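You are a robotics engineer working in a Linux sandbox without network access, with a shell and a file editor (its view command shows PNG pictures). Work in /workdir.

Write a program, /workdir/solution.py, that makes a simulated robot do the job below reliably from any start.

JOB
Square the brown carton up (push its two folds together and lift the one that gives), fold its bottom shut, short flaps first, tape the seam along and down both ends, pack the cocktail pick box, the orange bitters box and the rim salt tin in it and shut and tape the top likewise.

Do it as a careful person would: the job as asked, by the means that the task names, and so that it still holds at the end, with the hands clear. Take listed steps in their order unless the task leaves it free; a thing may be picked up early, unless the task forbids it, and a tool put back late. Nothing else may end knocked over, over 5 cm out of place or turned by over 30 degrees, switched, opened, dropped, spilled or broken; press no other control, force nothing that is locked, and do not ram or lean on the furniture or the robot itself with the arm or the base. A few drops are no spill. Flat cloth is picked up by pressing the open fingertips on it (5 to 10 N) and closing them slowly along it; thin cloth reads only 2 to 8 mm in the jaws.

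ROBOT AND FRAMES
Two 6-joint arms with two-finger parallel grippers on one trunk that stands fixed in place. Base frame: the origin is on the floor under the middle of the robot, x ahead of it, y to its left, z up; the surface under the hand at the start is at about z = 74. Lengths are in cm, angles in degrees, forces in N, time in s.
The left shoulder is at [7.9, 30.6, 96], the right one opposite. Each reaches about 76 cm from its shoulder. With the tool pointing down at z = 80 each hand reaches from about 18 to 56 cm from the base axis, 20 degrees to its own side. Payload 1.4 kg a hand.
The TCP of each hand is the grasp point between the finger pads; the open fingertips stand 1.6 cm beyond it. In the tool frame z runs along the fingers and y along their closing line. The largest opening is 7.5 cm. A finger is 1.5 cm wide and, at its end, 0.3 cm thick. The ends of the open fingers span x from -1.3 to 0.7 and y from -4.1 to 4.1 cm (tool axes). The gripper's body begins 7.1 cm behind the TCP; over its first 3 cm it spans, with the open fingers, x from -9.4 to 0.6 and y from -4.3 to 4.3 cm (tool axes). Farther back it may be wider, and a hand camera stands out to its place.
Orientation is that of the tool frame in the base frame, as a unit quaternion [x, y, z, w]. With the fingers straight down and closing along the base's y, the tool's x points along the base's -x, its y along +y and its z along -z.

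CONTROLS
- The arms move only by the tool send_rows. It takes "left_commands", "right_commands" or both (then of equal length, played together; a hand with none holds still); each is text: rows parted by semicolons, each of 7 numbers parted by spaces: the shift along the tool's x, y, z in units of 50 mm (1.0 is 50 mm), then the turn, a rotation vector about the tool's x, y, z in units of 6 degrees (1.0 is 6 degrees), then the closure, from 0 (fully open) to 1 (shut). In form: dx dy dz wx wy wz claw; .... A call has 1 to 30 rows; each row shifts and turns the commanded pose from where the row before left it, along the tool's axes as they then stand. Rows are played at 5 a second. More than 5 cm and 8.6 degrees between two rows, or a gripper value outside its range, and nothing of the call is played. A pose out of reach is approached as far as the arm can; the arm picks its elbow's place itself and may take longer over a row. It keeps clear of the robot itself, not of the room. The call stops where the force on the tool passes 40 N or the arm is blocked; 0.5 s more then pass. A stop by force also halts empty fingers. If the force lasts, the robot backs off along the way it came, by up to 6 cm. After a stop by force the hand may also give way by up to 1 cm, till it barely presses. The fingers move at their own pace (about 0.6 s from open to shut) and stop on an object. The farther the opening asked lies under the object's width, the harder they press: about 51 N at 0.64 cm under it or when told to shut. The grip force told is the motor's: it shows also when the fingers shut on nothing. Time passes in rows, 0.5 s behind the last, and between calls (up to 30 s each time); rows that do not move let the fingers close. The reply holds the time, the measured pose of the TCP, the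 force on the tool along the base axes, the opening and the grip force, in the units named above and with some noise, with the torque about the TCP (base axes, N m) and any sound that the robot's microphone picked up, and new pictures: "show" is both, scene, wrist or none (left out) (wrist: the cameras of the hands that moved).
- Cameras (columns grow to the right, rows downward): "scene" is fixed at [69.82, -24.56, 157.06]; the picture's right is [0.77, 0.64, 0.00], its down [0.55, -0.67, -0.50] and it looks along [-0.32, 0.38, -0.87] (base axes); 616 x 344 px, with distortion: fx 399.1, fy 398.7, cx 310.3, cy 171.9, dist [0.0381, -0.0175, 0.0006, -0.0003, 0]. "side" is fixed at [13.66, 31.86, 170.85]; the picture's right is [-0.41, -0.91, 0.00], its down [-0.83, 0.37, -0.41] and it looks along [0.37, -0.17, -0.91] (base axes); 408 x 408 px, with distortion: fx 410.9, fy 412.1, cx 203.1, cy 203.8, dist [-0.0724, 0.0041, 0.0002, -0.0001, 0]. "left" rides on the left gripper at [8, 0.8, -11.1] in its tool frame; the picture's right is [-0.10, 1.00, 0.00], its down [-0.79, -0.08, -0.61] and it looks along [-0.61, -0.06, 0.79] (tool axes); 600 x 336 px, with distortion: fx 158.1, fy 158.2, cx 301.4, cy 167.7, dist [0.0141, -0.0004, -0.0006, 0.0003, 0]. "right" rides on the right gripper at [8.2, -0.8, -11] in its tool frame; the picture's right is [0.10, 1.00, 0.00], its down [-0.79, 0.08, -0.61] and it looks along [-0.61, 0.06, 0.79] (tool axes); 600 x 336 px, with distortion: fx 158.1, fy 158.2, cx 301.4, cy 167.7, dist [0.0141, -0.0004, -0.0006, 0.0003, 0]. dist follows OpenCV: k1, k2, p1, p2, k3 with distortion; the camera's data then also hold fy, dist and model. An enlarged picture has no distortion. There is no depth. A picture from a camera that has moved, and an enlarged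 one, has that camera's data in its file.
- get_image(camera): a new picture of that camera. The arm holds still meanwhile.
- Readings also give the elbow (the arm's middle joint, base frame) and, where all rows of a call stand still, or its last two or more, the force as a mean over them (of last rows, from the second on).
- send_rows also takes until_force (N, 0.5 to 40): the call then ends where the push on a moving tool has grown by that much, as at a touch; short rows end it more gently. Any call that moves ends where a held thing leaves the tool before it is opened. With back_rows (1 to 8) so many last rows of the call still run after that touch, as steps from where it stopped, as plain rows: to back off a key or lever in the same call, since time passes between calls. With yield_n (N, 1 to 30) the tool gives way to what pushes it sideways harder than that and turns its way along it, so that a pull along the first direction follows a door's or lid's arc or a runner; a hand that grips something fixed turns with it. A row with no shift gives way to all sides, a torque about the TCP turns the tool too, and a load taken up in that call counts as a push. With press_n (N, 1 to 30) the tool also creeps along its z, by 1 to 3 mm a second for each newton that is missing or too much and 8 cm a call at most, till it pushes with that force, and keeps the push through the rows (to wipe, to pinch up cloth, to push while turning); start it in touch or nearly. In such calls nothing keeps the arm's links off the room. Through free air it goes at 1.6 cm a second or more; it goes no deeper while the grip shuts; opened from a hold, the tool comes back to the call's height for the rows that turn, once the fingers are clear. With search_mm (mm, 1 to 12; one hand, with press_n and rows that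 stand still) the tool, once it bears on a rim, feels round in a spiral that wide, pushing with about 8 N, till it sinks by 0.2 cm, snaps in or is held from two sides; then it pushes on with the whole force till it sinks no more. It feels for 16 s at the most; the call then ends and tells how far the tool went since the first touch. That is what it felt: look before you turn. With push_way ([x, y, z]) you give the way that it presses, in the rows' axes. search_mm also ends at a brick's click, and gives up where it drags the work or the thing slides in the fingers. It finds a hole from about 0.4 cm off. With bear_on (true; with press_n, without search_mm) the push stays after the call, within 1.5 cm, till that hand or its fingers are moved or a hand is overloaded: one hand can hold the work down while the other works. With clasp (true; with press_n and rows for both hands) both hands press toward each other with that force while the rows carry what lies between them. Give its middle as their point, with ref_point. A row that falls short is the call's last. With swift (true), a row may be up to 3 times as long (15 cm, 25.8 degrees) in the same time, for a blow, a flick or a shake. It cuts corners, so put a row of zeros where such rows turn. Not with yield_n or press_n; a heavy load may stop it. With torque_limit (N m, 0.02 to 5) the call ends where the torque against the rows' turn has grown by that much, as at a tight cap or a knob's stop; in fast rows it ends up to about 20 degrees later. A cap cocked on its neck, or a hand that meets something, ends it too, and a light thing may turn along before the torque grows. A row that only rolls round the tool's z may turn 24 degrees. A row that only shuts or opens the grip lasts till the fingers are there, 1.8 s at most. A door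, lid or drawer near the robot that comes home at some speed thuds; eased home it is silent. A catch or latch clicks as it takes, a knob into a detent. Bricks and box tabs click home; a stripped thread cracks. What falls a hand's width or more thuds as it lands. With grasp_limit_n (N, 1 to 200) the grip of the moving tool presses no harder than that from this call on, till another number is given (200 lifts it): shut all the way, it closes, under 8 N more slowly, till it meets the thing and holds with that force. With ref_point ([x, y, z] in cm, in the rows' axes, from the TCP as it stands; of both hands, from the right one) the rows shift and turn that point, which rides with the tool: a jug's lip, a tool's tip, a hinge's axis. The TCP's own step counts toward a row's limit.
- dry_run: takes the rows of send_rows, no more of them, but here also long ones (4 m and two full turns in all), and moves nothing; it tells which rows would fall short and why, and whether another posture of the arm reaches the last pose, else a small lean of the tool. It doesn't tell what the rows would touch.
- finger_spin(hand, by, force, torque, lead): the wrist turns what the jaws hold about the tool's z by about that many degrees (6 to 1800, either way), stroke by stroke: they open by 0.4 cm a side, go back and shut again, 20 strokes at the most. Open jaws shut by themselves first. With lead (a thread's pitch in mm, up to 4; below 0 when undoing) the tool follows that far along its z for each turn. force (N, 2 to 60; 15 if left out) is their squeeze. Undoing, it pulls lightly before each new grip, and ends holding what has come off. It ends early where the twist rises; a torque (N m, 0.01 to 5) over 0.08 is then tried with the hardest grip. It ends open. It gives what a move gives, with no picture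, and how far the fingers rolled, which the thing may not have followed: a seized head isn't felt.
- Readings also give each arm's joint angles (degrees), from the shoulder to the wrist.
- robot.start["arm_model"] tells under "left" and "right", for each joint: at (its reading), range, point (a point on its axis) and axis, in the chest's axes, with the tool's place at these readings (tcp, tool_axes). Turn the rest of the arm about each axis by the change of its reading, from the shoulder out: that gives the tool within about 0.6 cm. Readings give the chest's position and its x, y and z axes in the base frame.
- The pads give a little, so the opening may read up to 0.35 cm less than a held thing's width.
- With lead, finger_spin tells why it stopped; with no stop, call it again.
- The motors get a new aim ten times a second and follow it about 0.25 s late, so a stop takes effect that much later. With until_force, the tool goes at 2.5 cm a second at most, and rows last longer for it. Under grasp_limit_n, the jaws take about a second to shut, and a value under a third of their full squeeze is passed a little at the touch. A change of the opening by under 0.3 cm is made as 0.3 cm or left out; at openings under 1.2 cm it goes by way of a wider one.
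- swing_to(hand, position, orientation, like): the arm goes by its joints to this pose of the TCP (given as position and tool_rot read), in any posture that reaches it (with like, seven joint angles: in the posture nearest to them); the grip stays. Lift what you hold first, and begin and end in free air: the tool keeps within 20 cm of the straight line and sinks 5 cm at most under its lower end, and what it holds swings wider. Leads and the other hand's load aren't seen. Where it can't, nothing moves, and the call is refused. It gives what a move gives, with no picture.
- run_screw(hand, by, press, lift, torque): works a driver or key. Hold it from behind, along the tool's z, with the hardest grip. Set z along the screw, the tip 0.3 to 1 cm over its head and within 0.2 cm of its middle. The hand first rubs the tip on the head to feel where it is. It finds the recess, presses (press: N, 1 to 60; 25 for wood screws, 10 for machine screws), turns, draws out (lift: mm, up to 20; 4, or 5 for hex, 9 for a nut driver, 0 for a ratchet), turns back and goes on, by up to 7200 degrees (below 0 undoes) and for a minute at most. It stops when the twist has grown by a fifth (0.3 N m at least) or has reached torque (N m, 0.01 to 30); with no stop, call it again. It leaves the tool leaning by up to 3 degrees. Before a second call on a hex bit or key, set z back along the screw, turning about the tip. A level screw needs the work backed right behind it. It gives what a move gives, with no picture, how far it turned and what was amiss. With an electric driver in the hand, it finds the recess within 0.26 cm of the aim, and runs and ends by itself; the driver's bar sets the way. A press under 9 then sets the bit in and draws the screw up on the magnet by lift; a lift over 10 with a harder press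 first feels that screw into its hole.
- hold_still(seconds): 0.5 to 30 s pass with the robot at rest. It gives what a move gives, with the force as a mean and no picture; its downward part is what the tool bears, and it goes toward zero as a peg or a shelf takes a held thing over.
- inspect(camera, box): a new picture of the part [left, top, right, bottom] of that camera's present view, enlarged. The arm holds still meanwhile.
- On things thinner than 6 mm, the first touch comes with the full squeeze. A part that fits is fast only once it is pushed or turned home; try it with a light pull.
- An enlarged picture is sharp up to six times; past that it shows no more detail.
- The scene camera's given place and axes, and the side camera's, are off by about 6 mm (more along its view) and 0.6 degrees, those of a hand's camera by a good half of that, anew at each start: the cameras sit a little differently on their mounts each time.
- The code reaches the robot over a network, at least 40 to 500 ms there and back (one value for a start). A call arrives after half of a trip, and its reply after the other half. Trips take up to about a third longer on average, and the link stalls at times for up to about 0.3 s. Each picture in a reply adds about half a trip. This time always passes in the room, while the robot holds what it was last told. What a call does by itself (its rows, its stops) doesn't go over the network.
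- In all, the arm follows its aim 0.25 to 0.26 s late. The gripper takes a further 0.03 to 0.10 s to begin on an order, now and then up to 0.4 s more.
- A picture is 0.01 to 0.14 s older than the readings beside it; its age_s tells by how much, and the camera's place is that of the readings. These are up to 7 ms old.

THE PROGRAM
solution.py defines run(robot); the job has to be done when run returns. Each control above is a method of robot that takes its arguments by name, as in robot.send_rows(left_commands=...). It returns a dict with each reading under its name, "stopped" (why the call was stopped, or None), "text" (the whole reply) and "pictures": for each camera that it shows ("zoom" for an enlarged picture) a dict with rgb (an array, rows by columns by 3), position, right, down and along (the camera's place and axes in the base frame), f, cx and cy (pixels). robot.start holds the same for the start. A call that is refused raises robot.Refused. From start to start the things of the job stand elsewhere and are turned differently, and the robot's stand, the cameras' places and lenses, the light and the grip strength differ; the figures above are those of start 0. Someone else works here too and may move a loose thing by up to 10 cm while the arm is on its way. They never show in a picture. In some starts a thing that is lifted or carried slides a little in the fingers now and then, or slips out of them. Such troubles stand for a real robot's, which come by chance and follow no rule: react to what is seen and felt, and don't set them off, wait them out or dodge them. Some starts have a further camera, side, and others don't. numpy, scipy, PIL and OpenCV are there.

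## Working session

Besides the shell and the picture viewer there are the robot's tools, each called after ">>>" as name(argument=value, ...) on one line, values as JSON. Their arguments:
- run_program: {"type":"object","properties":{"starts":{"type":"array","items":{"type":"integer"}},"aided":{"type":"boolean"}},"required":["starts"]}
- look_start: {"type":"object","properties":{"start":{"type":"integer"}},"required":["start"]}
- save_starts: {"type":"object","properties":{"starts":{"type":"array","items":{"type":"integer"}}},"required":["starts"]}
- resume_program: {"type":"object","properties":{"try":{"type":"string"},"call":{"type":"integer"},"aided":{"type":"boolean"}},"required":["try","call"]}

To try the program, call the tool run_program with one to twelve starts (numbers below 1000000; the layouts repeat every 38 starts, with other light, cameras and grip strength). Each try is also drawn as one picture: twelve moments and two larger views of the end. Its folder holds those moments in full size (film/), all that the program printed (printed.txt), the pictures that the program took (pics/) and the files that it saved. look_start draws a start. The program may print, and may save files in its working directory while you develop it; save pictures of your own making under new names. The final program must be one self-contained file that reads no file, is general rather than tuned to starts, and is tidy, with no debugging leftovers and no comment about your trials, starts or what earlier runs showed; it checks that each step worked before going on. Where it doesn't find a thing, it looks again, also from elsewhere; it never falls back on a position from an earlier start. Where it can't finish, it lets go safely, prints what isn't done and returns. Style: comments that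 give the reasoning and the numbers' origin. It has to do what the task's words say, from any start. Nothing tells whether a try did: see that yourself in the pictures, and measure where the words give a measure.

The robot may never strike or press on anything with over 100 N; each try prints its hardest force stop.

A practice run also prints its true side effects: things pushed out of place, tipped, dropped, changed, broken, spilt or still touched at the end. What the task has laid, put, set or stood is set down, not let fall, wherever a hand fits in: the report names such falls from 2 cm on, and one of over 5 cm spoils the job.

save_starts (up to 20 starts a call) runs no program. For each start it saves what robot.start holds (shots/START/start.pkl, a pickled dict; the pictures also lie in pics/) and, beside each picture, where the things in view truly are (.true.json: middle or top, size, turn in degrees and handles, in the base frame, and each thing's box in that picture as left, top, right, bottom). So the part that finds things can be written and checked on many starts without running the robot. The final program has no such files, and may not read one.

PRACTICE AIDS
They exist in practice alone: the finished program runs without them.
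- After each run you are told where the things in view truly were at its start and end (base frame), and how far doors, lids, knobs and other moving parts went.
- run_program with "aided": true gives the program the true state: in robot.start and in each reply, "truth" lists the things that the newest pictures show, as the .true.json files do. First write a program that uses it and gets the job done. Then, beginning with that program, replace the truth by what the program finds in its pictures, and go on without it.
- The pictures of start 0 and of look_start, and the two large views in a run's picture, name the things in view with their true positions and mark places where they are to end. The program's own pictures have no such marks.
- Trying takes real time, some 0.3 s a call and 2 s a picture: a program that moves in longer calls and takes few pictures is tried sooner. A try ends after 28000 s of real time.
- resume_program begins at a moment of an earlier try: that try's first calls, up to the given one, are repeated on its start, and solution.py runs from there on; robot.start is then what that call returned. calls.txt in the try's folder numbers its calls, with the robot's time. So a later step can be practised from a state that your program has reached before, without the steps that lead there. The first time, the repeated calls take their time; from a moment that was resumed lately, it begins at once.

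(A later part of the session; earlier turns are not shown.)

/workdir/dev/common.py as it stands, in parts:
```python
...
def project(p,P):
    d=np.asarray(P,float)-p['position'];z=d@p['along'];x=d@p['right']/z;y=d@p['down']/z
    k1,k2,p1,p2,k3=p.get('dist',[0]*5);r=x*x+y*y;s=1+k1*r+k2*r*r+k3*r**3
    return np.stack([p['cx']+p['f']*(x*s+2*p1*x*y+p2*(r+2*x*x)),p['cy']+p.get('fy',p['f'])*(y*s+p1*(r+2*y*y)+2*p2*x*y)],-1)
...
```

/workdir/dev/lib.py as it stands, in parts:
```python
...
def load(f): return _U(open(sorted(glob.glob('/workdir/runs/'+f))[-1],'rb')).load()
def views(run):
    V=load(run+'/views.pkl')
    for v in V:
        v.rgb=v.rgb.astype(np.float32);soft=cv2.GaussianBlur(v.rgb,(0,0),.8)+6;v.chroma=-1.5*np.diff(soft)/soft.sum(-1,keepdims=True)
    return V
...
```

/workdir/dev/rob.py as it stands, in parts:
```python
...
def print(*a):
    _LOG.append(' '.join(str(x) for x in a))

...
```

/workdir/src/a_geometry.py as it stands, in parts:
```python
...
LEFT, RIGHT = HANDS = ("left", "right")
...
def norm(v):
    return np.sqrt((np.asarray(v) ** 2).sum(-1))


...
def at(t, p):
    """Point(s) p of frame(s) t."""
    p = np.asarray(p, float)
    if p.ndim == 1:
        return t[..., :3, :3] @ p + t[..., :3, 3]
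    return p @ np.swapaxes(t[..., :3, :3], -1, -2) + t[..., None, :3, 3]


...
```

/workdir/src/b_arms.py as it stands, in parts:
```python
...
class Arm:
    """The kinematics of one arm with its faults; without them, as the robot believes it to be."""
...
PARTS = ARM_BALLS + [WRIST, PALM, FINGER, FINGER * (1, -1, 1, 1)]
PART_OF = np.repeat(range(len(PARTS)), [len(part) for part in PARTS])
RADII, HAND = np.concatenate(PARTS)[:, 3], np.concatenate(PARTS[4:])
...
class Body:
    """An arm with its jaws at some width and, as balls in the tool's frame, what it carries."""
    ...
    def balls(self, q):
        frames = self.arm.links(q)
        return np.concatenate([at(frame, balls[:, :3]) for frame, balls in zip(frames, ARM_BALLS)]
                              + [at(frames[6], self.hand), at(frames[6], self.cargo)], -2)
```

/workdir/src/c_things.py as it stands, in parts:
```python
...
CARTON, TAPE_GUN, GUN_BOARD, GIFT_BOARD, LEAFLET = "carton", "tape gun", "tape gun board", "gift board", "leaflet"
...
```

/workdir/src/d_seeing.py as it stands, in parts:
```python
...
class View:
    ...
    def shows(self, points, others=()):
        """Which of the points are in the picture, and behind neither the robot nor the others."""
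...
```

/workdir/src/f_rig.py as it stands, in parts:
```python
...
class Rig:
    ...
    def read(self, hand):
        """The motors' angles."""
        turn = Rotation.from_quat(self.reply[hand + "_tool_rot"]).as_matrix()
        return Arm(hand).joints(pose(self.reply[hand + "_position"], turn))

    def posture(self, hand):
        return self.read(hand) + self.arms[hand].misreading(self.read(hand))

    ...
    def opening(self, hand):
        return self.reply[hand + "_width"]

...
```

```bash
cd /workdir; cat src/m_tape.py src/n_pack.py; cat dev/hook.py dev/B dev/G dev/w7.py dev/lib.py dev/t21.py
```

```text
# ---------------------------------------------------------------- taping
# The seam's frame lies on the shut flaps, with x the way that the gun travels.

SEAM = shift(0, 0, HINGE[0] + THICK / 2) @ rz(90)
END, LEG = 10.5 + THICK, 5.5  # the end walls' outer faces, and how far the tape goes down them
# Only with the hand's camera toward its nose can the wrist hang the gun nose down.
GUN_GRASP = shift(-6.5, HANDLE_Y, 0) @ rz(180) @ DOWN
PRESSING = 4  # the number of steps in which the long flaps are pressed shut
CUTTING = 3  # the number of steps in which the tape is cut


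def gun_stroke(steps, scene, held, liking):
    """Each step is the roller's (x, z), how far the nose points forward, and the roller's (x, z) force."""
    tools = [SEAM @ shift(x, 0, z) @ ry(-lean) @ aligned_to(-EZ, EY) @ pose(-ROLLER) @ inv(held) for x, z, lean, *_ in steps]
    return Stroke(table_of(tools), len(steps) * [scene], forces=[SEAM[:3, :3] @ (ahead, 0, up) for *_, ahead, up in steps],
                  touch=at(held, ROLLER), cargo=cargo_of(TAPE_GUN, held), liking=liking)


def taping(bench):
    """The strokes of the hand that holds the carton and of the gun: at the near end, along the top, at the far end.

    The tape sticks only under a few newtons, more than the carton's friction on the table takes.
    So the other hand presses on the flaps ahead of the gun at first, and beside it at last.
    """
    held = bench.held[RIGHT][1] if RIGHT in bench.held else inv(GUN_GRASP)
    upper, lower, r = bench.folds["upper"], bench.folds["lower"], ROLLER_RADIUS
    shut = carton_model(90, SHUT, lower)
    near, far = vec(8, 16, 25), vec(-56, -64, -72)  # so that the gun's frame and its blade clear the end walls
    # At an edge, the roller is let round it before the push changes direction, or it would catch there.
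    steps = PRESSING * [(-END - r - 3, -LEG, near, 0, 0)] + [
        (-END - r - .5, -LEG, near, 0, 0), (-END - r, -LEG, near, 4, 0), (-END - r, -2.5, near, 4, 0), (-END - r, -.5, near, 4, 0),
        (-END + 1.3, r + .2, near, 0, 0), (-END + 1.7, r, near, 0, -7), (-4, r, near, 0, -8), (2, r, near, 0, -8)]
    y, yaw, pitch, flip = choices((6.5, 8.5), (-30, -15, 0, 15, 30), range(-60, 61, 15), (90, 270))
    holding = [(7.2, 7, 0), (7.2, 3.2, 2), (6, 1.7, 10)] + (len(steps) - 3) * [(5, .3, 16)]
    ahead = Stroke(table_of([tips_at(0, y, SEAM[2, 3] + z, rz(yaw) @ rx(pitch) @ rz(flip) @ DOWN) for _, z, _ in holding]),
                   [carton_model(90, np.maximum(upper, fold), lower) for fold in (0, 54, 70)] + (len(steps) - 3) * [shut],
                   [width for width, *_ in holding], [-force * EZ for *_, force in holding], touching=4, liking=-np.abs(yaw) / 150)
    near_end = ahead, gun_stroke(steps, shut, held, -np.abs(near - 16) / 100)

    steps = [(2.5, r, 12, 0, -8), (4, r, -10, 0, -9), (6, r, -35, 0, -7), (8, r, far, 0, -6)]
    top = gun_stroke(steps, shut, held, -np.abs(far + 64) / 100)

    steps = 2 * [(8, r, far, 0, -6)] + [
        (END - .6, r, far, 0, -6), (END + r + .2, -1.3, far, 0, 0), (END + r, -1.6, far, -4, 0), (END + r, -2.5, far, -4, 0),
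        (END + r, -LEG, far, -4, 0), (END + r, -LEG, -45, -4, 0), (END + r + .9, -LEG, -26, -3, 0), (END + r + 3.5, -LEG, -26, 0, 0)]
    turn = any_way((8, 22, 38, 52, 66))
    way, x, y = choices(range(len(turn)), (-5.2, 0, 5.2), (-6, -2, 2, 6))
    heights = [3] + (len(steps) - 1) * [.3]
    beside = Stroke(table_of([tips_at(x, y, SEAM[2, 3] + z, turn[way.astype(int)]) for z in heights]), len(steps) * [shut],
                    forces=[-17 * (z < 1) * EZ for z in heights], liking=-np.abs(x) / 40 - np.abs(y - 1) / 30)
    return near_end, top, (beside, gun_stroke(steps, shut, held, -np.abs(far + 64) / 100))


def gun_taking(bench, t):
    return best_plan(bench, grasping(TAPE_GUN, GUN_GRASP[None]), t, [RIGHT], things=[TAPE_GUN])


def seam_planner(bench):
    """The planner for taping from whichever end is handier. Its plans are those for the near end."""
    near_end, top, far_end = taping(bench)

    def plan(frame):
        merit = 1
        for stroke in (far_end[1], near_end[1], top):
            if (merit := min(merit, best_plan(bench, stroke, frame, [RIGHT])[0])) < 0:
                return -1, ()
        near, plans = both_plans(bench, near_end, frame)
        merit = min(merit, near, both_plans(bench, far_end, frame, 1000)[0] if plans else -1)
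        return (merit, plans) if merit > 0 else (-1, ())
    return lambda frame: max(plan(frame), plan(frame @ rz(180)), key=first)


def rolled(bench, plans, part):
    """Play these steps, and tell whether the tape was heard running off the roll without parting."""
    bench.rig.heard = ""
    bench.play(plans, part, speed=4)
    return "rip" in bench.rig.heard and "snap" not in bench.rig.heard


def lay_strip(bench):
    """One pass of the gun. Tells whether the tape has run from its first touch to the end of the far leg."""
    plans = begin(bench, seam_planner(bench), "tape it")
    (_, top, far_end), frame = taping(bench), plans[0].frames[0]
    bench.play(plans, STEPS[:PRESSING], speed=4)
    ran = [rolled(bench, plans, STEPS[PRESSING:PRESSING + 3]), rolled(bench, plans, STEPS[PRESSING + 3:])]
    if not all(ran) or bench.lag(plans[1]) > 3:
        note(ran, bench.lag(plans[1]))
        bench.play(plans[1:], STEPS[::-1])
        bench.play(plans[:1], STEPS[:1])
        return False
    set_carton(bench, upper=SHUT)
    bench.play(plans[:1], STEPS[:1])
    plans, last = best_plan(bench, top, frame, [RIGHT])[1], both_plans(bench, far_end, frame, 3000)[1]
    if not plans or not last:
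        return False
    bench.stand_by(LEFT, plans[0])
    ran.append(rolled(bench, plans, STEPS[:]))
    bench.grip({LEFT: 0})
    bench.play(last[1:], STEPS[:1])
    bench.go(LEFT, bench.postures(last[0])[0])
    bench.play(last, STEPS[:2], speed=4)
    ran += [rolled(bench, last, STEPS[2:-CUTTING - 1]), rolled(bench, last, STEPS[-CUTTING - 1:-CUTTING])]
    note(ran, ctruth())
    bench.play(last, STEPS[-CUTTING:])
    bench.play(last[:1], STEPS[:1])
    bench.stand_by(LEFT, last[1])
    return all(ran)


def tape_seam(bench):
    within_reach(bench, TAPE_GUN, lambda t: gun_taking(bench, t)[0])
    for _ in range(3):
        position(bench, seam_planner)
        rest, = reach_for(bench, TAPE_GUN, lambda t: gun_taking(bench, t))
        take(bench, TAPE_GUN, rest)
        done = lay_strip(bench)
        set_down(bench, rest)
        look(bench, (0, 2), alternatives=[dict(upper=(54, 90, 54, 90))])
        if done and min(bench.folds["upper"]) > 80:
            set_carton(bench, upper=SHUT)
            return
    raise Trouble("the tape does not stick")


# ---------------------------------------------------------------- packing
# The whole hand goes into the carton. It fits only lengthwise, and leaning toward the middle line.
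# The two tall goods keep out of the sweep of the short flap at -y, so that this can be creased deep.

FLOOR = -HINGE[1] + THICK / 2
RIM = HINGE[0] + FLAP
BERTHS = {PICKS: (-3.2, -3.5), BITTERS: (2.1, 2), SALT: (-3.4, 6.1)}  # or mirrored across the middle line


def berth(name, side):
    x, y = BERTHS[name]
    return shift(side * x, y, FLOOR + RESTS[name]) @ rz(90)


def packing(bench, name, side):
    """Lower the thing on the middle line, then swing it out to its berth.

    Above the rim the hand may be tilted, since the arm cannot hold it upright so high. The thing
    is let go a little above the floor, which keeps the hand's camera off the rim.
    """
    tools, goal = grasp_tools(name)[0], berth(name, side)
    ways, yaws = ([180], (11, 17, 23)) if name == SALT else ((0, 180), [0])
    grasps, way, yaw, lean, drop, entry = choices(np.flatnonzero(tools[:, 0, 2] < 0), ways, yaws, vec(-6, 0, 6) + {PICKS: 21, BITTERS: 8, SALT: 11}[name], (1, 1.5), range(0, 360, 60))
    grasps, steps, outward = grasps.astype(int), [], np.sign(goal[0, 3])
    for lift in np.linspace(RIM - FLOOR + 2.5, 0, 12):
        out, high = np.interp(lift, (2.5, 9), (1, 0)), np.interp(lift, (11, 19), (0, 1))
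        steps.append(shift(goal[0, 3] * out, goal[1, 3] * (1 - high / 2), goal[2, 3] + lift + drop)
                     @ rz(entry) @ rx(18 * high) @ rz(-entry) @ ry(-outward * out * lean)
                     @ rz(90 + way - outward * out * yaw) @ tools[grasps])
    scene = bench.models[CARTON] + [part for other in GOODS[:GOODS.index(name)] for part in moved(berth(other, side), MODELS[other])]
    return Stroke(table_of(steps), len(steps) * [scene], WIDTHS[name] + .8, touching=0, liking=-drop / 4, grasps=grasps, slack=.3)


def packing_planner(bench):
    """The planner for the goods that are still out. In place of plans, it tells how the berths are best laid out."""
    layouts = [(0, bench.side)] if bench.packed else list(itertools.product((0, 180), (1, -1)))
    names = [name for name in GOODS if name not in bench.packed]
    strokes = {side: [packing(bench, name, side) for name in names] for _, side in layouts[:2]}
    # A hand that is far from the goods needs them passed over.
    weights = {hand: .7 if norm(place(bench.poses[GIFT_BOARD]) - MOUNT[hand]) > 66 else 1 for hand in HANDS}

    def plan(frame):
        def judge(index, layout):
            hand, (turn, side) = layout
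            return weights[hand] * best_plan(bench, strokes[side][index], frame @ rz(turn), [hand], most=400)[0]

        layout, merit = best_of(itertools.product(HANDS, layouts), [functools.partial(judge, i) for i in range(len(names))])
        return (merit, layout[1]) if layout else (-1, layouts[0])
    return plan


def put_in(bench, name):
    turn, bench.side = position(bench, packing_planner)(bench.poses[CARTON])[1]
    turn_frame(bench, turn)
    stroke = packing(bench, name, bench.side)
    packs = {hand: bench.plans(hand, stroke, bench.poses[CARTON], most=999) for hand in HANDS}

    def planner(t):
        return max([matching(bench.plans(hand, any_grasp(name), t, [name], 999), packs[hand]) for hand in HANDS], key=liked)

    within_reach(bench, name, lambda t: planner(t)[0])
    taking, plan = reach_for(bench, name, planner)
    take(bench, name, taking)
    bench.clear_way(plan)
    bench.go(plan.hand, bench.postures(plan)[0], 15)
    look(bench)
    plan.frames = np.broadcast_to(bench.poses[CARTON], plan.tools.shape)
    bench.rig.move({plan.hand: bench.postures(plan)}, 6)
    note(ctruth())
    let_go(bench, plan.hand, plan.stroke.widths[-1])
    note(ctruth())
    bench.play([plan], STEPS[::-1], 7)
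    bench.packed[name] = berth(name, bench.side)
    views = look(bench)
    t = bench.poses[CARTON] @ berth(name, bench.side)
    x, share, count = fit(lambda x: moved(slid(t, x), MODELS[name]), (2, 2, 10), views, bench.solids())
    note('packed', name, x, share, count, terr(name, slid(t, x)))


# ================= dev hook
import pickle, base64, traceback, time as _time, sys as _sys, io as _io
np.set_printoptions(precision=1, suppress=True, linewidth=220)
_LOG = []
class Spy:
    def __init__(s, robot, n=0):
        s.r, s.n, s.start, s.Refused, s.truth, s.now, s.calls = robot, n, robot.start, robot.Refused, {}, {}, []
        s.take(robot.start)
    def take(s, r):
        s.now = {t['name']: t for t in r.get('truth', [])}; s.truth.update(s.now)
    def __getattr__(s, k):
        f = getattr(s.r, k)
        def g(**kw):
            s.n += 1
            r = f(**kw); s.take(r)
            s.calls.append((s.n, k, {a: b for a, b in r.items() if a not in ('pictures', 'text')}))
            if r.get('heard'): note('   heard', r['heard'])
            return r
        return g
def note(*a):
    _LOG.append('%d ' % SPY.n + ' '.join('%.2f' % x if isinstance(x, float) else str(x) for x in a))
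def ctruth():
    T = SPY.now
    a = lambda k: '%d' % round(T['brown carton ' + k]['now']) if 'brown carton ' + k in T else '-'
    c = T.get('brown carton', {})
    return ' '.join(str(x) for x in ['|C', *c.get('centre', []), 'y', c.get('yaw'), 't', c.get('tilt'), 'W', a('left wall'), 'b', *[a(k + ' bottom flap') for k in ('left', 'right', 'front', 'back')], 't', *[a(k + ' top flap') for k in ('left', 'right', 'front', 'back')]])
class _P(pickle.Pickler):
    def persistent_id(s, o):
        if isinstance(o, Spy): return 'SPY'
        if isinstance(o, type) and globals().get(o.__name__) is o and o.__module__ == __name__: return o.__name__
class _U(pickle.Unpickler):
    def persistent_load(s, k): return globals()[k]
def dumps(o):
    b = _io.BytesIO(); _P(b).dump(o); return b.getvalue()
def loads(b): return _U(_io.BytesIO(b)).load()
def checkpoint(bench, name):
    note('== checkpoint', name); open(f'cp_{name}_{SPY.n}.pkl', 'wb').write(dumps(bench))
def zoom(bench, cam, P, half):
    v = bench.rig.view(cam); u, w = v.project(np.array(P, float)); r = half * v.focus[0] / norm(P - place(v.eye)); H, W = v.rgb.shape[:2]
    SPY.inspect(camera=cam, box=[int(max(u - r, 0)), int(max(w - r, 0)), int(min(u + r, W)), int(min(w + r, H))])
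VIEWS = []
_view = Rig.view
def view_(s, *a, **k):
    v = _view(s, *a, **k); v.call = SPY.n; v.truth = dict(SPY.now); VIEWS.append(v); return v
Rig.view = view_
def run(robot):
    global SPY
    SPY = Spy(robot, CALL)
    try:
        if STATE:
            bench = loads(base64.b64decode(STATE))
            for o, k, v in ((bench, 'held', {}), (bench, 'packed', {}), (bench.rig, 'borne', {h: [] for h in HANDS})): o.__dict__.setdefault(k, v)
        else:
            bench = Bench(Rig(SPY))
        main(bench)
    except Exception:
        note('FAIL', ' < '.join('%s:%d' % (f.name, f.lineno) for f in traceback.extract_tb(_sys.exc_info()[2])[:0:-1]), repr(_sys.exc_info()[1]))
    finally:
        for v in VIEWS: v.rgb = v.rgb.astype(np.float16); v.chroma = None
        open('views.pkl', 'wb').write(dumps(VIEWS)); open('end.pkl', 'wb').write(dumps(bench))
        open('log.txt', 'w').write('\n'.join(_LOG) + '\n'); pickle.dump((SPY.calls, SPY.truth), open('calls.pkl', 'wb'))
def cerr(frame, opening):
    T = SPY.now; W = np.array([place(frame @ wall_frame(i, opening)) for i in range(4)]); out = []
    for k in ('brown carton', 'brown carton back wall', 'brown carton left wall', 'brown carton right wall'):
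        if k in T: d = W - T[k]['centre']; out.append(d[norm(d).argmin()])
    return 'err %s %.1f ' % (np.mean(out, 0), norm(np.array(out)).max()) + ctruth() if out else ''
def trace(bench, plans, a, b, every=1, frame=None, speed=5):
    for i in range(a, b, every):
        j = min(i + every, b); bench.play(plans, STEPS[i:j], speed)
        R = (bench.poses[CARTON] if frame is None else frame)[:3, :3]
        note(j - 1, *[(at(bench.rig.tool(p.hand), p.stroke.touch) - at(p.frames[j - 1] @ p.tools[j - 1], p.stroke.touch)) @ R for p in plans], ctruth())
def terr(name, t):
    T = SPY.now.get('red tape gun' if name == TAPE_GUN else name) or SPY.now.get(name)
    return 'err %s %.1f' % (place(t) - T['centre'], wrap(2 * (heading(t) - T.get('yaw', 0))) / 2) if T else ''
_position = position
def position(bench, planning):
    open(f'cp_at{SPY.n}_{SPY.n}.pkl', 'wb').write(dumps(bench)); return _position(bench, planning)
def fine(bench, plans, a, n, frame=None):
    """from step a-1 to a in n parts"""
    K = bench.poses[CARTON]
    for s in np.linspace(0, 1, n + 1)[1:]:
        mix = lambda t: t[a - 1] * (1 - s) + t[a] * s
        bench.rig.move({p.hand: [mix(bench.postures(p))] for p in plans}, 5, {p.hand: [(p.stroke.touch, p.frames[a][:3, :3] @ mix(p.stroke.forces))] for p in plans}, {p.hand: mix(p.stroke.widths) for p in plans})
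        note(*[at(inv(K) @ bench.rig.tool(p.hand), p.stroke.touch) for p in plans], ctruth())
#!/usr/bin/env python3
"""B exp.py [run checkpoint]: src + hook + exp -> solution.py"""
import sys,glob,base64
s=''.join(open(f).read() for f in sorted(glob.glob('/workdir/src/*.py')))+open('/workdir/dev/hook.py').read()
state,call=None,0
if len(sys.argv)>2:
    f=sorted(glob.glob(f'/workdir/runs/{sys.argv[2]}*/cp_{sys.argv[3]}_*.pkl'))[-1];state=base64.b64encode(open(f,'rb').read());call=int(f[:-4].split('_')[-1]);print(f)
s+=f'STATE={state!r}\nCALL={call}\nFROM={(sys.argv[3] if state else None)!r}\n'+open('/workdir/dev/'+sys.argv[1]).read()
compile(s,'s','exec');open('/workdir/solution.py','w').write(s)
#!/bin/bash
# short log
/workdir/dev/L "$1" 400 | sed -E 's/err \[[^]]*\]//; s/\[.(left|right)., .(left|right).\]//; s/ +/ /g' | cut -c1-${2:-150}
def main(bench):
    rig=bench.rig;rig.reply=SPY.start;rig.take_up();rig.width={h:rig.opening(h) for h in HANDS}
    set_carton(bench,shift(34.9,7.6,79.22)@rz(-22),upper=(0,89,0,72));look(bench)
    if not fold_pair(bench,{0:93,2:93}): return
    checkpoint(bench,'top')
    tape_seam(bench);checkpoint(bench,'taped2')
    transfer(bench,TAPE_GUN,shift(44.9,-29.7,77.8)@rz(-17))
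    for h in HANDS: bench.stand_by(h)
    for c in bench.rig.seats: zoom(bench,c,place(bench.poses[CARTON]),17)
import glob as _g,os,sys,time
os.environ['OMP_NUM_THREADS']='1';os.environ['OPENBLAS_NUM_THREADS']='1'
from common import truth,start,save,grid,loadpic,ortho,pickle,json,glob
for _f in sorted(_g.glob('/workdir/src/*.py')): exec(compile(open(_f).read(),_f,'exec'))
np.set_printoptions(precision=2,suppress=True,linewidth=200)
class Fake:
    def __init__(s,n): s.start=start(n)
FLAT=moved(LYING,carton_model(2))
def trueposes(T):
    P={};T=dict(T)
    if 'red tape gun' in T: T['tape gun']=T['red tape gun']
    if 'brown carton back wall' in T:
        c=T['brown carton back wall'];a=c['axis'];yaw=T['brown carton']['yaw']+90 if 'brown carton' in T else angle(-a[1],-a[0])
        P[CARTON]=shift(*c['centre'][:2],74)@rz(yaw)@shift(0,7.5,0)
    for k in MODELS:
        if k in T: P[k]=pose(T[k]['centre'])@rz(T[k]['yaw']+90*(k=='tape gun board'))
    return P
def show(v,model,others=(),sc=1.5,reach=.4):
    im=cv2.resize(v.rgb.clip(0,255).astype(np.uint8),None,fx=sc,fy=sc,interpolation=cv2.INTER_CUBIC)
    o=Outline(v,model,others);a=o.pixels.copy();o.match(reach)
    for p,q,f,s in zip(a,o.pixels,o.found,o.scale):
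        ok=f and norm(p-q)/s<.2
        cv2.circle(im,tuple(np.int32((p+.5)*sc).tolist()),1,(0,255,0) if ok else (255,0,255),-1)
    return im
class _U(pickle.Unpickler):
    def persistent_load(s,k): return globals().get(k)
def load(f): return _U(open(sorted(glob.glob('/workdir/runs/'+f))[-1],'rb')).load()
def views(run):
    V=load(run+'/views.pkl')
    for v in V:
        v.rgb=v.rgb.astype(np.float32);soft=cv2.GaussianBlur(v.rgb,(0,0),.8)+6;v.chroma=-1.5*np.diff(soft)/soft.sum(-1,keepdims=True)
    return V
def note(*a): print(*a)
def sv(n):
    D,poses,faults,seats,T,E=pickle.load(open(f'/tmp/sv{n}.pkl','rb'));V=[]
    for d in D: v=View.__new__(View);v.__dict__.update(d);v.stance={h:s[::2] for h,s in v.stance.items()};V.append(v)
    b=Bench(Rig(Fake(n%38)));b.rig.recalibrate({h:np.delete(f,12) for h,f in faults.items()},seats);b.poses=poses;b.models[CARTON]=FLAT
    return b,V,T,E
def crop(v,P,half,size=300,model=None):
    u=v.project(P);r=half*v.focus[0]/dot(P-place(v.eye),v.eye[:3,2]);k=size/2/r
    M=np.array([[k,0,size/2-k*u[0]],[0,k,size/2-k*u[1]]]);im=cv2.warpAffine(v.rgb.clip(0,255).astype(np.uint8),M,(size,size),flags=cv2.INTER_CUBIC)
    for sh,t in model or []:
        if not hasattr(sh,'points'): sh=Shape(sh.half,CARD,sh.round)
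        for p in v.project(at(t,sh.points)): cv2.circle(im,tuple(np.int32(np.round(M@[*p,1])).tolist()),1,(0,255,255),-1)
    return im
ALL=(0,7,13,17,21,22,12,16,3,9,28,35)
def bench(n):
    P,W,O,F=pickle.load(open(f'/workdir/dev/b{n}.pkl','rb'));b=Bench(Rig(Fake(n)));b.rig.recalibrate(F,b.rig.seats)
    P[CARTON]=P[CARTON]@shift(0,-7.5,0);b.poses=P;b.models[CARTON]=FLAT;b.walls=[(Shape(h),t) for h,t in W];b.off_table=[(Shape(h),t) for h,t in O];b.rig.aim={h:PARKED for h in HANDS}
    return b
class Dummy:
    def hold_still(s,**k): pass
def dry(n):
    """bench whose moves only update the aims"""
    global look
    b=bench(n);r=b.rig;r.robot=Dummy();set_carton(b,b.poses[CARTON]@LYING)
    def move(paths,speed=8,loads=None,widths=None,rest=1,**o):
        for h,q in paths.items(): r.aim[h]=np.array(q)[-1];r.width[h]=float(np.ravel((widths or {}).get(h,r.width[h]))[-1])
    r.move=move;r.opening=lambda h:r.width[h];r.posture=lambda h:r.aim[h]
    G=globals();G['look']=lambda *a,**k:None;G['locate']=G['feel_gun']=G['look'];G['holds']=lambda *a:True
    return b
def top(b,extra=(),plans=(),sc=3.2):
    im=np.full((int(130*sc),int(160*sc),3),255,np.uint8)
    P=lambda p:np.int32(np.stack([(80-p[...,1])*sc,(105-p[...,0])*sc],-1))
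    def draw(model,c):
        for sh,t in model:
            if sh.round: pts=np.array([(sh.half[0]*cos(a),sh.half[0]*sin(a),z*sh.half[2]) for a in range(0,360,20) for z in (-1,1)])
            else: pts=np.array(list(itertools.product((-1,1),repeat=3)))*sh.half
            cv2.polylines(im,[cv2.convexHull(P(at(t,pts)))],True,c,1)
    draw(TRUNK,(0,0,0));draw(b.walls,(0,0,255));draw(b.off_table,(0,160,0));draw(b.solids(),(180,100,0));draw(extra,(255,0,0))
    for pl in plans:
        for p,r in zip(pl.balls[len(pl.balls)//2],pl.radii): cv2.circle(im,tuple(P(p).tolist()),int(r*sc),(120,120,120),1)
    for h in HANDS: cv2.circle(im,tuple(P(MOUNT[h]).tolist()),4,(0,0,0),-1)
    return im
def ctruth(): return ''
def why(b,hand,q):
    body,o=b.body(hand),b.body(OTHER[hand]);B=body.balls(q);d={k:moved(t,b.models[k]) for k,t in b.poses.items()};d.update(walls=b.walls,table=TABLE_TOP,ceil=CEILING)
    r={k:(gaps(B,m)-body.radii)[body.part>0].min() for k,m in d.items()};r['own']=own_gap(body,B)+1;r['other']=gap_between(B,body.radii,o.balls(b.rig.aim[o.arm.hand]),o.radii)
    return np.int32(q),{k:round(float(v),1) for k,v in r.items() if v<4}
_go=Bench.go
def go_(s,hand,goal,*a,**k):
    try: _go(s,hand,goal,*a,**k)
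    except Trouble:
        print(hand,'from',*why(s,hand,s.rig.aim[hand]),'to',*why(s,hand,goal));raise
Bench.go=go_
from lib import *
import lib
N=[int(a) for a in sys.argv[2:]] or [a for a in ALL if a not in(9,35)][int(sys.argv[1])::2]
for n in N:
    b=dry(n);t0=time.time();L=[];lib.note=lambda *a:L.append(' '.join('%.2f'%x if isinstance(x,float) else str(x) for x in a if not isinstance(x,list)))
    lib.rolled=lambda b,p,s:(b.play(p,s),True)[1]
    try:
        slide_clear(b);set_carton(b,opening=90);b.rig.aim={h:PARKED for h in HANDS}
        for f in (stand_up,) if os.environ.get("Q") else (stand_up,fold_bottom,tape_seam,turn_over):
            f(b);L.append('<%s %.0fs>'%(f.__name__,time.time()-t0))
        if os.environ.get("Q"): turn_over(b)
        else: set_carton(b,upper=(52,90,52,90));tape_seam(b)
    except Trouble as e: L.append(repr(e).upper())
    import re
    print(n,re.sub(r'array|np.float64|[\[\]()]| it\b|tape gun|ition',"",'|'.join(x for x in L if x)).replace('1.00','1').replace('  ',' '),'%.0fs'%(time.time()-t0),flush=True)
```

```bash
cd /workdir/dev; ./G 059 170 | tail -60; python3 - <<'E'
import pickle,glob
c,T=pickle.load(open(glob.glob('/workdir/runs/059*/calls.pkl')[0],'rb'))
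print(list(T))
print([ (n,r.get('heard'),r['right_ft_force'],round(r['time'],1)) for n,k,r in c if 'snap' in str(r.get('heard'))])
E
```

```text
/workdir/runs/059
['brown carton', 'cocktail pick box', 'brown carton inside', 'orange bitters box', 'rim salt tin', 'brown carton back top flap', 'brown carton left top flap', 'brown carton left wall', 'brown carton front top flap', 'brown carton back wall', 'brown carton left bottom flap', 'brown carton right top flap', 'brown carton front bottom flap', 'brown carton back bottom flap', 'brown carton right wall', 'brown carton right bottom flap', 'carton leaflet', 'gift board', 'tape gun board', 'red tape gun', 'yellow glass cloth']
[(539, 'rip, snap, rip, rip', [1.3, -4.5, -6.4], 1414.9), (543, 'rip, snap', [0.1, 1.1, -4.2], 1437.7), (571, 'rip, snap, rip', [0.4, -3.8, -5.9], 1500.1), (575, 'rip, snap', [-0.6, 0.5, -2.3], 1523.0), (618, 'snap', [0.1, 6.8, -4.6], 1660.0)]sed: can't read /workdir/runs/059/log.txt: No such file or directory
```

```bash
cd /workdir/dev; ./G 059_start0 130 | tail -42; python3 - <<'E'
import pickle,glob
c,T=pickle.load(open(glob.glob('/workdir/runs/059*/calls.pkl')[0],'rb'))
for n,k,r in c:
    if n in (538,539,540,570,571,572,602,603,604,605,606,607): print(n,k,r.get('heard'),r['right_position'],r['right_ft_force'],r['right_width'],round(r['time'],1))
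E
cat C
```

```text
503 position -1 0.79 (([44., -3.]), 8, -22)
503 carry it 1.00 
510 look [8.3] [0. 0.1] 92.31 [] 0.9 |C 42.7 4.9 79.2 y -112.0 t 90 W 87 b - - 90 - t 89 90 53 53
513 |C 52.0 -1.5 79.4 y -85.0 t 87 W 87 b - - 90 - t 89 90 53 53
519 look [ 7.6 -0.5 1.8 1.6] [-0.2 0.2] 92.30 [] 0.9 |C 52.2 -1.4 79.2 y -85.0 t 90 W 87 b 90 - - 90 t 89 90 53 53
519 take tape gun 0.54 right
525 locate tape gun 0.84 1 -0.4
529 tape it 0.69 
537 look [8.5] [-0. -0.] 91.97 [] 1.0 |C 52.2 -1.4 79.2 y -85.0 t 90 W 87 b 90 90 - 90 t 89 90 53 53
539 heard rip, snap, rip, rip
540 heard rip, rip, rip
541 heard rip, rip
541 [False, True] 0.75
542 heard rip, rip, rip
543 heard rip, snap
554 look [7.7 7.2 8.6 7.5] [0.1 0. ] 92.16 [59.7 81.2] 0.9 |C 52.2 -1.4 79.2 y -85.0 t 90 W 87 b - - - - t 90 90 90 90
554 take tape gun 0.62 right
558 locate tape gun 0.82 1 -0.5
562 tape it 0.66 
569 look [8.1] [0. 0.] 92.29 [] 0.8 |C 52.2 -1.4 79.2 y -85.0 t 90 W 87 b - - - - t 90 90 90 90
571 heard rip, snap, rip
572 heard rip, rip, rip
573 heard rip, rip
573 [False, True] 0.94
574 heard rip, rip, rip
575 heard rip, snap
586 look [8.5 7.9 8.9 7.9] [0. 0.] 92.08 [80.1 86.4] 0.8 |C 52.2 -1.4 79.2 y -85.0 t 90 W 87 b - - - - t 90 91 90 90
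586 take tape gun 0.82 right
590 locate tape gun 0.80 1 -0.8
594 tape it 0.70 
601 look [8.9] [-0.1 0. ] 92.02 [] 0.9 |C 52.2 -1.4 79.2 y -85.0 t 90 W 87 b - - - - t 90 91 90 90
603 heard rip, rip
604 heard rip, rip, rip
605 heard rip, rip
608 heard rip
609 heard rip, rip
610 heard rip
616 heard rip, rip
617 heard rip
617 [True, True, True, True, True] |C 52.2 -1.4 79.2 y -85.0 t 90 W 87 b - - - - t 90 90 90 90
618 heard snap
618 FAIL play:784 < move:772 < play:992 < lay_strip:1964 < tape_seam:1976 < main:2156 Blocked('row 26 (row 26: the arm would meet 
538 send_rows None [45.85, -26.43, 99.96] [-1.6, 0.6, -2.5] 2.17 1410.4
539 send_rows rip, snap, rip, rip [45.45, -22.72, 103.12] [1.3, -4.5, -6.4] 2.17 1414.9
540 send_rows rip, rip, rip [44.93, -16.0, 106.38] [-0.7, -2.4, 5.2] 2.17 1421.7
570 send_rows None [45.77, -26.16, 99.94] [2.2, -0.7, -4.7] 2.17 1495.6
571 send_rows rip, snap, rip [45.44, -22.67, 103.03] [0.4, -3.8, -5.9] 2.17 1500.1
572 send_rows rip, rip, rip [44.81, -15.97, 106.33] [-0.2, -1.7, 4.5] 2.17 1506.9
602 send_rows None [45.88, -26.07, 99.97] [-2.3, 0.6, -2.7] 2.17 1582.1
603 send_rows rip, rip [45.51, -22.67, 103.1] [1.7, -3.8, -7.4] 2.17 1586.6
604 send_rows rip, rip, rip [44.91, -15.96, 106.22] [-0.3, -2.2, 4.8] 2.17 1593.3
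605 send_rows rip, rip [44.14, -9.53, 106.19] [0.2, -1.1, 6.8] 2.17 1596.8
606 send_rows None [44.13, -9.5, 106.21] [0.5, -1.4, 5.8] 2.17 1599.8
607 send_rows None [44.13, -9.49, 106.21] [-0.5, -1.3, 5.5] 2.17 1606.5
#!/usr/bin/env python3
"""C run from to: hands' tips and carton truth per call"""
import sys;sys.path.insert(0,'/workdir/dev')
from lib import *
calls,_=pickle.load(open(sorted(glob.glob('/workdir/runs/'+sys.argv[1]+'*/calls.pkl'))[-1],'rb'));b=load(sys.argv[1]+'*/end.pkl')
np.set_printoptions(precision=1)
for n,k,r in calls:
    if 'left_position' not in r or not int(sys.argv[2])<=n<=int(sys.argv[3]): continue
    b.rig.reply=r;T={t['name']:t for t in r.get('truth',[])};c=T.get('brown carton',{})
    a = lambda k: '%d' % round(T['brown carton ' + k]['now']) if 'brown carton ' + k in T else '-'
    print(n,*[x for h in HANDS for x in (at(b.rig.tool(h),TIP),r[h+'_width'],np.int32(r[h+'_ft_force']))],'C',*c.get('centre',[]),c.get('yaw'),c.get('tilt'),a('left wall'),*[a(k+e+' flap') for e in(' bottom',' top') for k in ('left', 'right', 'front', 'back')],r.get('stopped') or '')
```

```bash
cd /workdir/dev; cat > /tmp/a.py <<'E'
from lib import *
calls,_=pickle.load(open(glob.glob('/workdir/runs/059_*/calls.pkl')[0],'rb'));b=load('059_*/end.pkl')
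r=[r for n,k,r in calls if n==618][0];b.rig.reply=r
print({k:v for k,v in r.items() if 'reach' in k or k=='stopped'})
for name,arms,q in (('true',b.rig.arms,{h:b.rig.posture(h) for h in HANDS}),('nominal',{h:Arm(h) for h in HANDS},{h:b.rig.read(h) for h in HANDS})):
    B={h:Body(arms[h],b.rig.opening(h)).balls(q[h]) for h in HANDS}
    d=norm(B[LEFT][:,None]-B[RIGHT])-RADII[:,None]-RADII
    i,j=np.unravel_index(d.argmin(),d.shape);print(name,d.min(),PART_OF[i],np.concatenate(PARTS)[i],PART_OF[j],np.concatenate(PARTS)[j])
E
PYTHONPATH=. python3 /tmp/a.py; grep -h -o "would meet[^;)]*" /workdir/runs/*/log.txt /workdir/runs/*/calls.txt 2>/dev/null | sort | uniq -c; ls /workdir/runs/059_start0; cat /workdir/runs/059_start0/printed.txt | tail; nproc
```

```text
     15 would meet the other arm
     10 would meet the robot's body
calls.pkl
calls.txt
cp_at474_474.pkl
cp_at488_488.pkl
cp_at503_503.pkl
cp_at554_554.pkl
cp_at586_586.pkl
cp_top_503.pkl
end.pkl
film
film.png
log.txt
pics
printed.txt
solution.py
views.pkl
2Traceback (most recent call last):
  File "/tmp/a.py", line 1, in <module>
    from lib import *
  File "/workdir/dev/lib.py", line 3, in <module>
    from common import truth,start,save,grid,loadpic,ortho,pickle,json,glob
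  File "/workdir/dev/common.py", line 1, in <module>
    import json,pickle,glob,numpy as np,cv2
ModuleNotFoundError: No module named 'cv2'
```

```bash
cd /workdir/dev; cp /tmp/a.py a.py; python3 a.py
```

```text
{'stopped': None, 'right hand out of reach, approached as far as the arm can': 'row 26 (row 26: the arm would meet the other arm; short by 0.4 cm and 1.0 degrees)'}
true 2.8080549101905206 2 [-6.   0.  16.   3.3] 2 [-6.   0.  16.   3.3]
nominal 1.6420571411600058 1 [ 0.   0.  26.4  4.8] 3 [-6.8  0.   7.4  3.7]
```

```bash
cd /workdir/dev; cat ed.py; cat > a.py <<'E'
from lib import *
for run,cp,calls in (('059_start0','at554',(537,554)),('059_start0','at586',(586,)),('051_start0','taped',(274,))):
    try: V=views(run);b=load(run+f'/cp_{cp}_*')
    except Exception as e: print(run,e);continue
    for c in calls:
        for v in V:
            if c-4<v.call<=c:
                x,y=np.meshgrid(np.linspace(-9,9,10),(-5,-1.2,1.2,5))
                P=at(b.poses[CARTON]@SEAM,np.stack([x,y,0*x+.1],-1).reshape(-1,3)).reshape(4,10,3)
                s=v.shows(P);C=v.read(v.chroma,v.project(P))
                print(run,c,v.camera,s.sum(),*[np.median(C[i][s[i]],0) if s[i].any() else '-' for i in range(4)])
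E
python3 a.py; ls ../runs | tail -14
```

```text
def sub(f,*pairs):
    f='/workdir/'+f;s=open(f).read()
    for a,b in pairs:
        assert a in s,(f,a); s=s.replace(a,b)
    open(f,'w').write(s)
def cut(f,a,b,new):
    f='/workdir/'+f;s=open(f).read();i=s.index(a);j=s.index(b,i+1) if b else len(s)
    open(f,'w').write(s[:i]+new+s[j:])
059_start0 537 scene 40 [0.11 0.12] [0.1  0.11] [0.13 0.14] [0.11 0.14]
059_start0 537 side 15 [0.11 0.12] [0.13 0.13] [0.12 0.14] [0.13 0.13]
059_start0 537 left 40 [0.14 0.13] [0.15 0.15] [0.16 0.14] [0.15 0.15]
059_start0 537 right 0 - - - -
059_start0 554 scene 40 [0.11 0.13] [0.22 0.21] [0.22 0.22] [0.11 0.13]
059_start0 554 side 15 [0.12 0.13] [0.26 0.25] [0.26 0.24] [0.12 0.13]
059_start0 554 left 40 [0.14 0.15] [0.26 0.22] [0.28 0.25] [0.14 0.14]
059_start0 554 right 20 [0.11 0.12] [0.22 0.18] - -
059_start0 586 scene 40 [0.11 0.13] [0.18 0.18] [0.19 0.2 ] [0.11 0.13]
059_start0 586 side 28 [0.11 0.13] [0.24 0.27] [0.24 0.26] [0.12 0.13]
059_start0 586 left 40 [0.13 0.14] [0.23 0.2 ] [0.25 0.25] [0.14 0.14]
059_start0 586 right 19 [0.1  0.12] [0.21 0.23] - -
051_start0 274 scene 40 [0.11 0.13] [0.16 0.16] [0.17 0.18] [0.1  0.13]
051_start0 274 side 40 [0.12 0.13] [0.24 0.25] [0.24 0.25] [0.11 0.12]
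051_start0 274 left 40 [0.12 0.14] [0.21 0.21] [0.21 0.21] [0.11 0.13]
051_start0 274 right 0 - - - -
046_start0
047_start0
048_start0
049_start0
050_start0
051_start0
052_start0
053_start0
054_start0
055_start0
056_start0
057_start0
058_start0
059_start0
```

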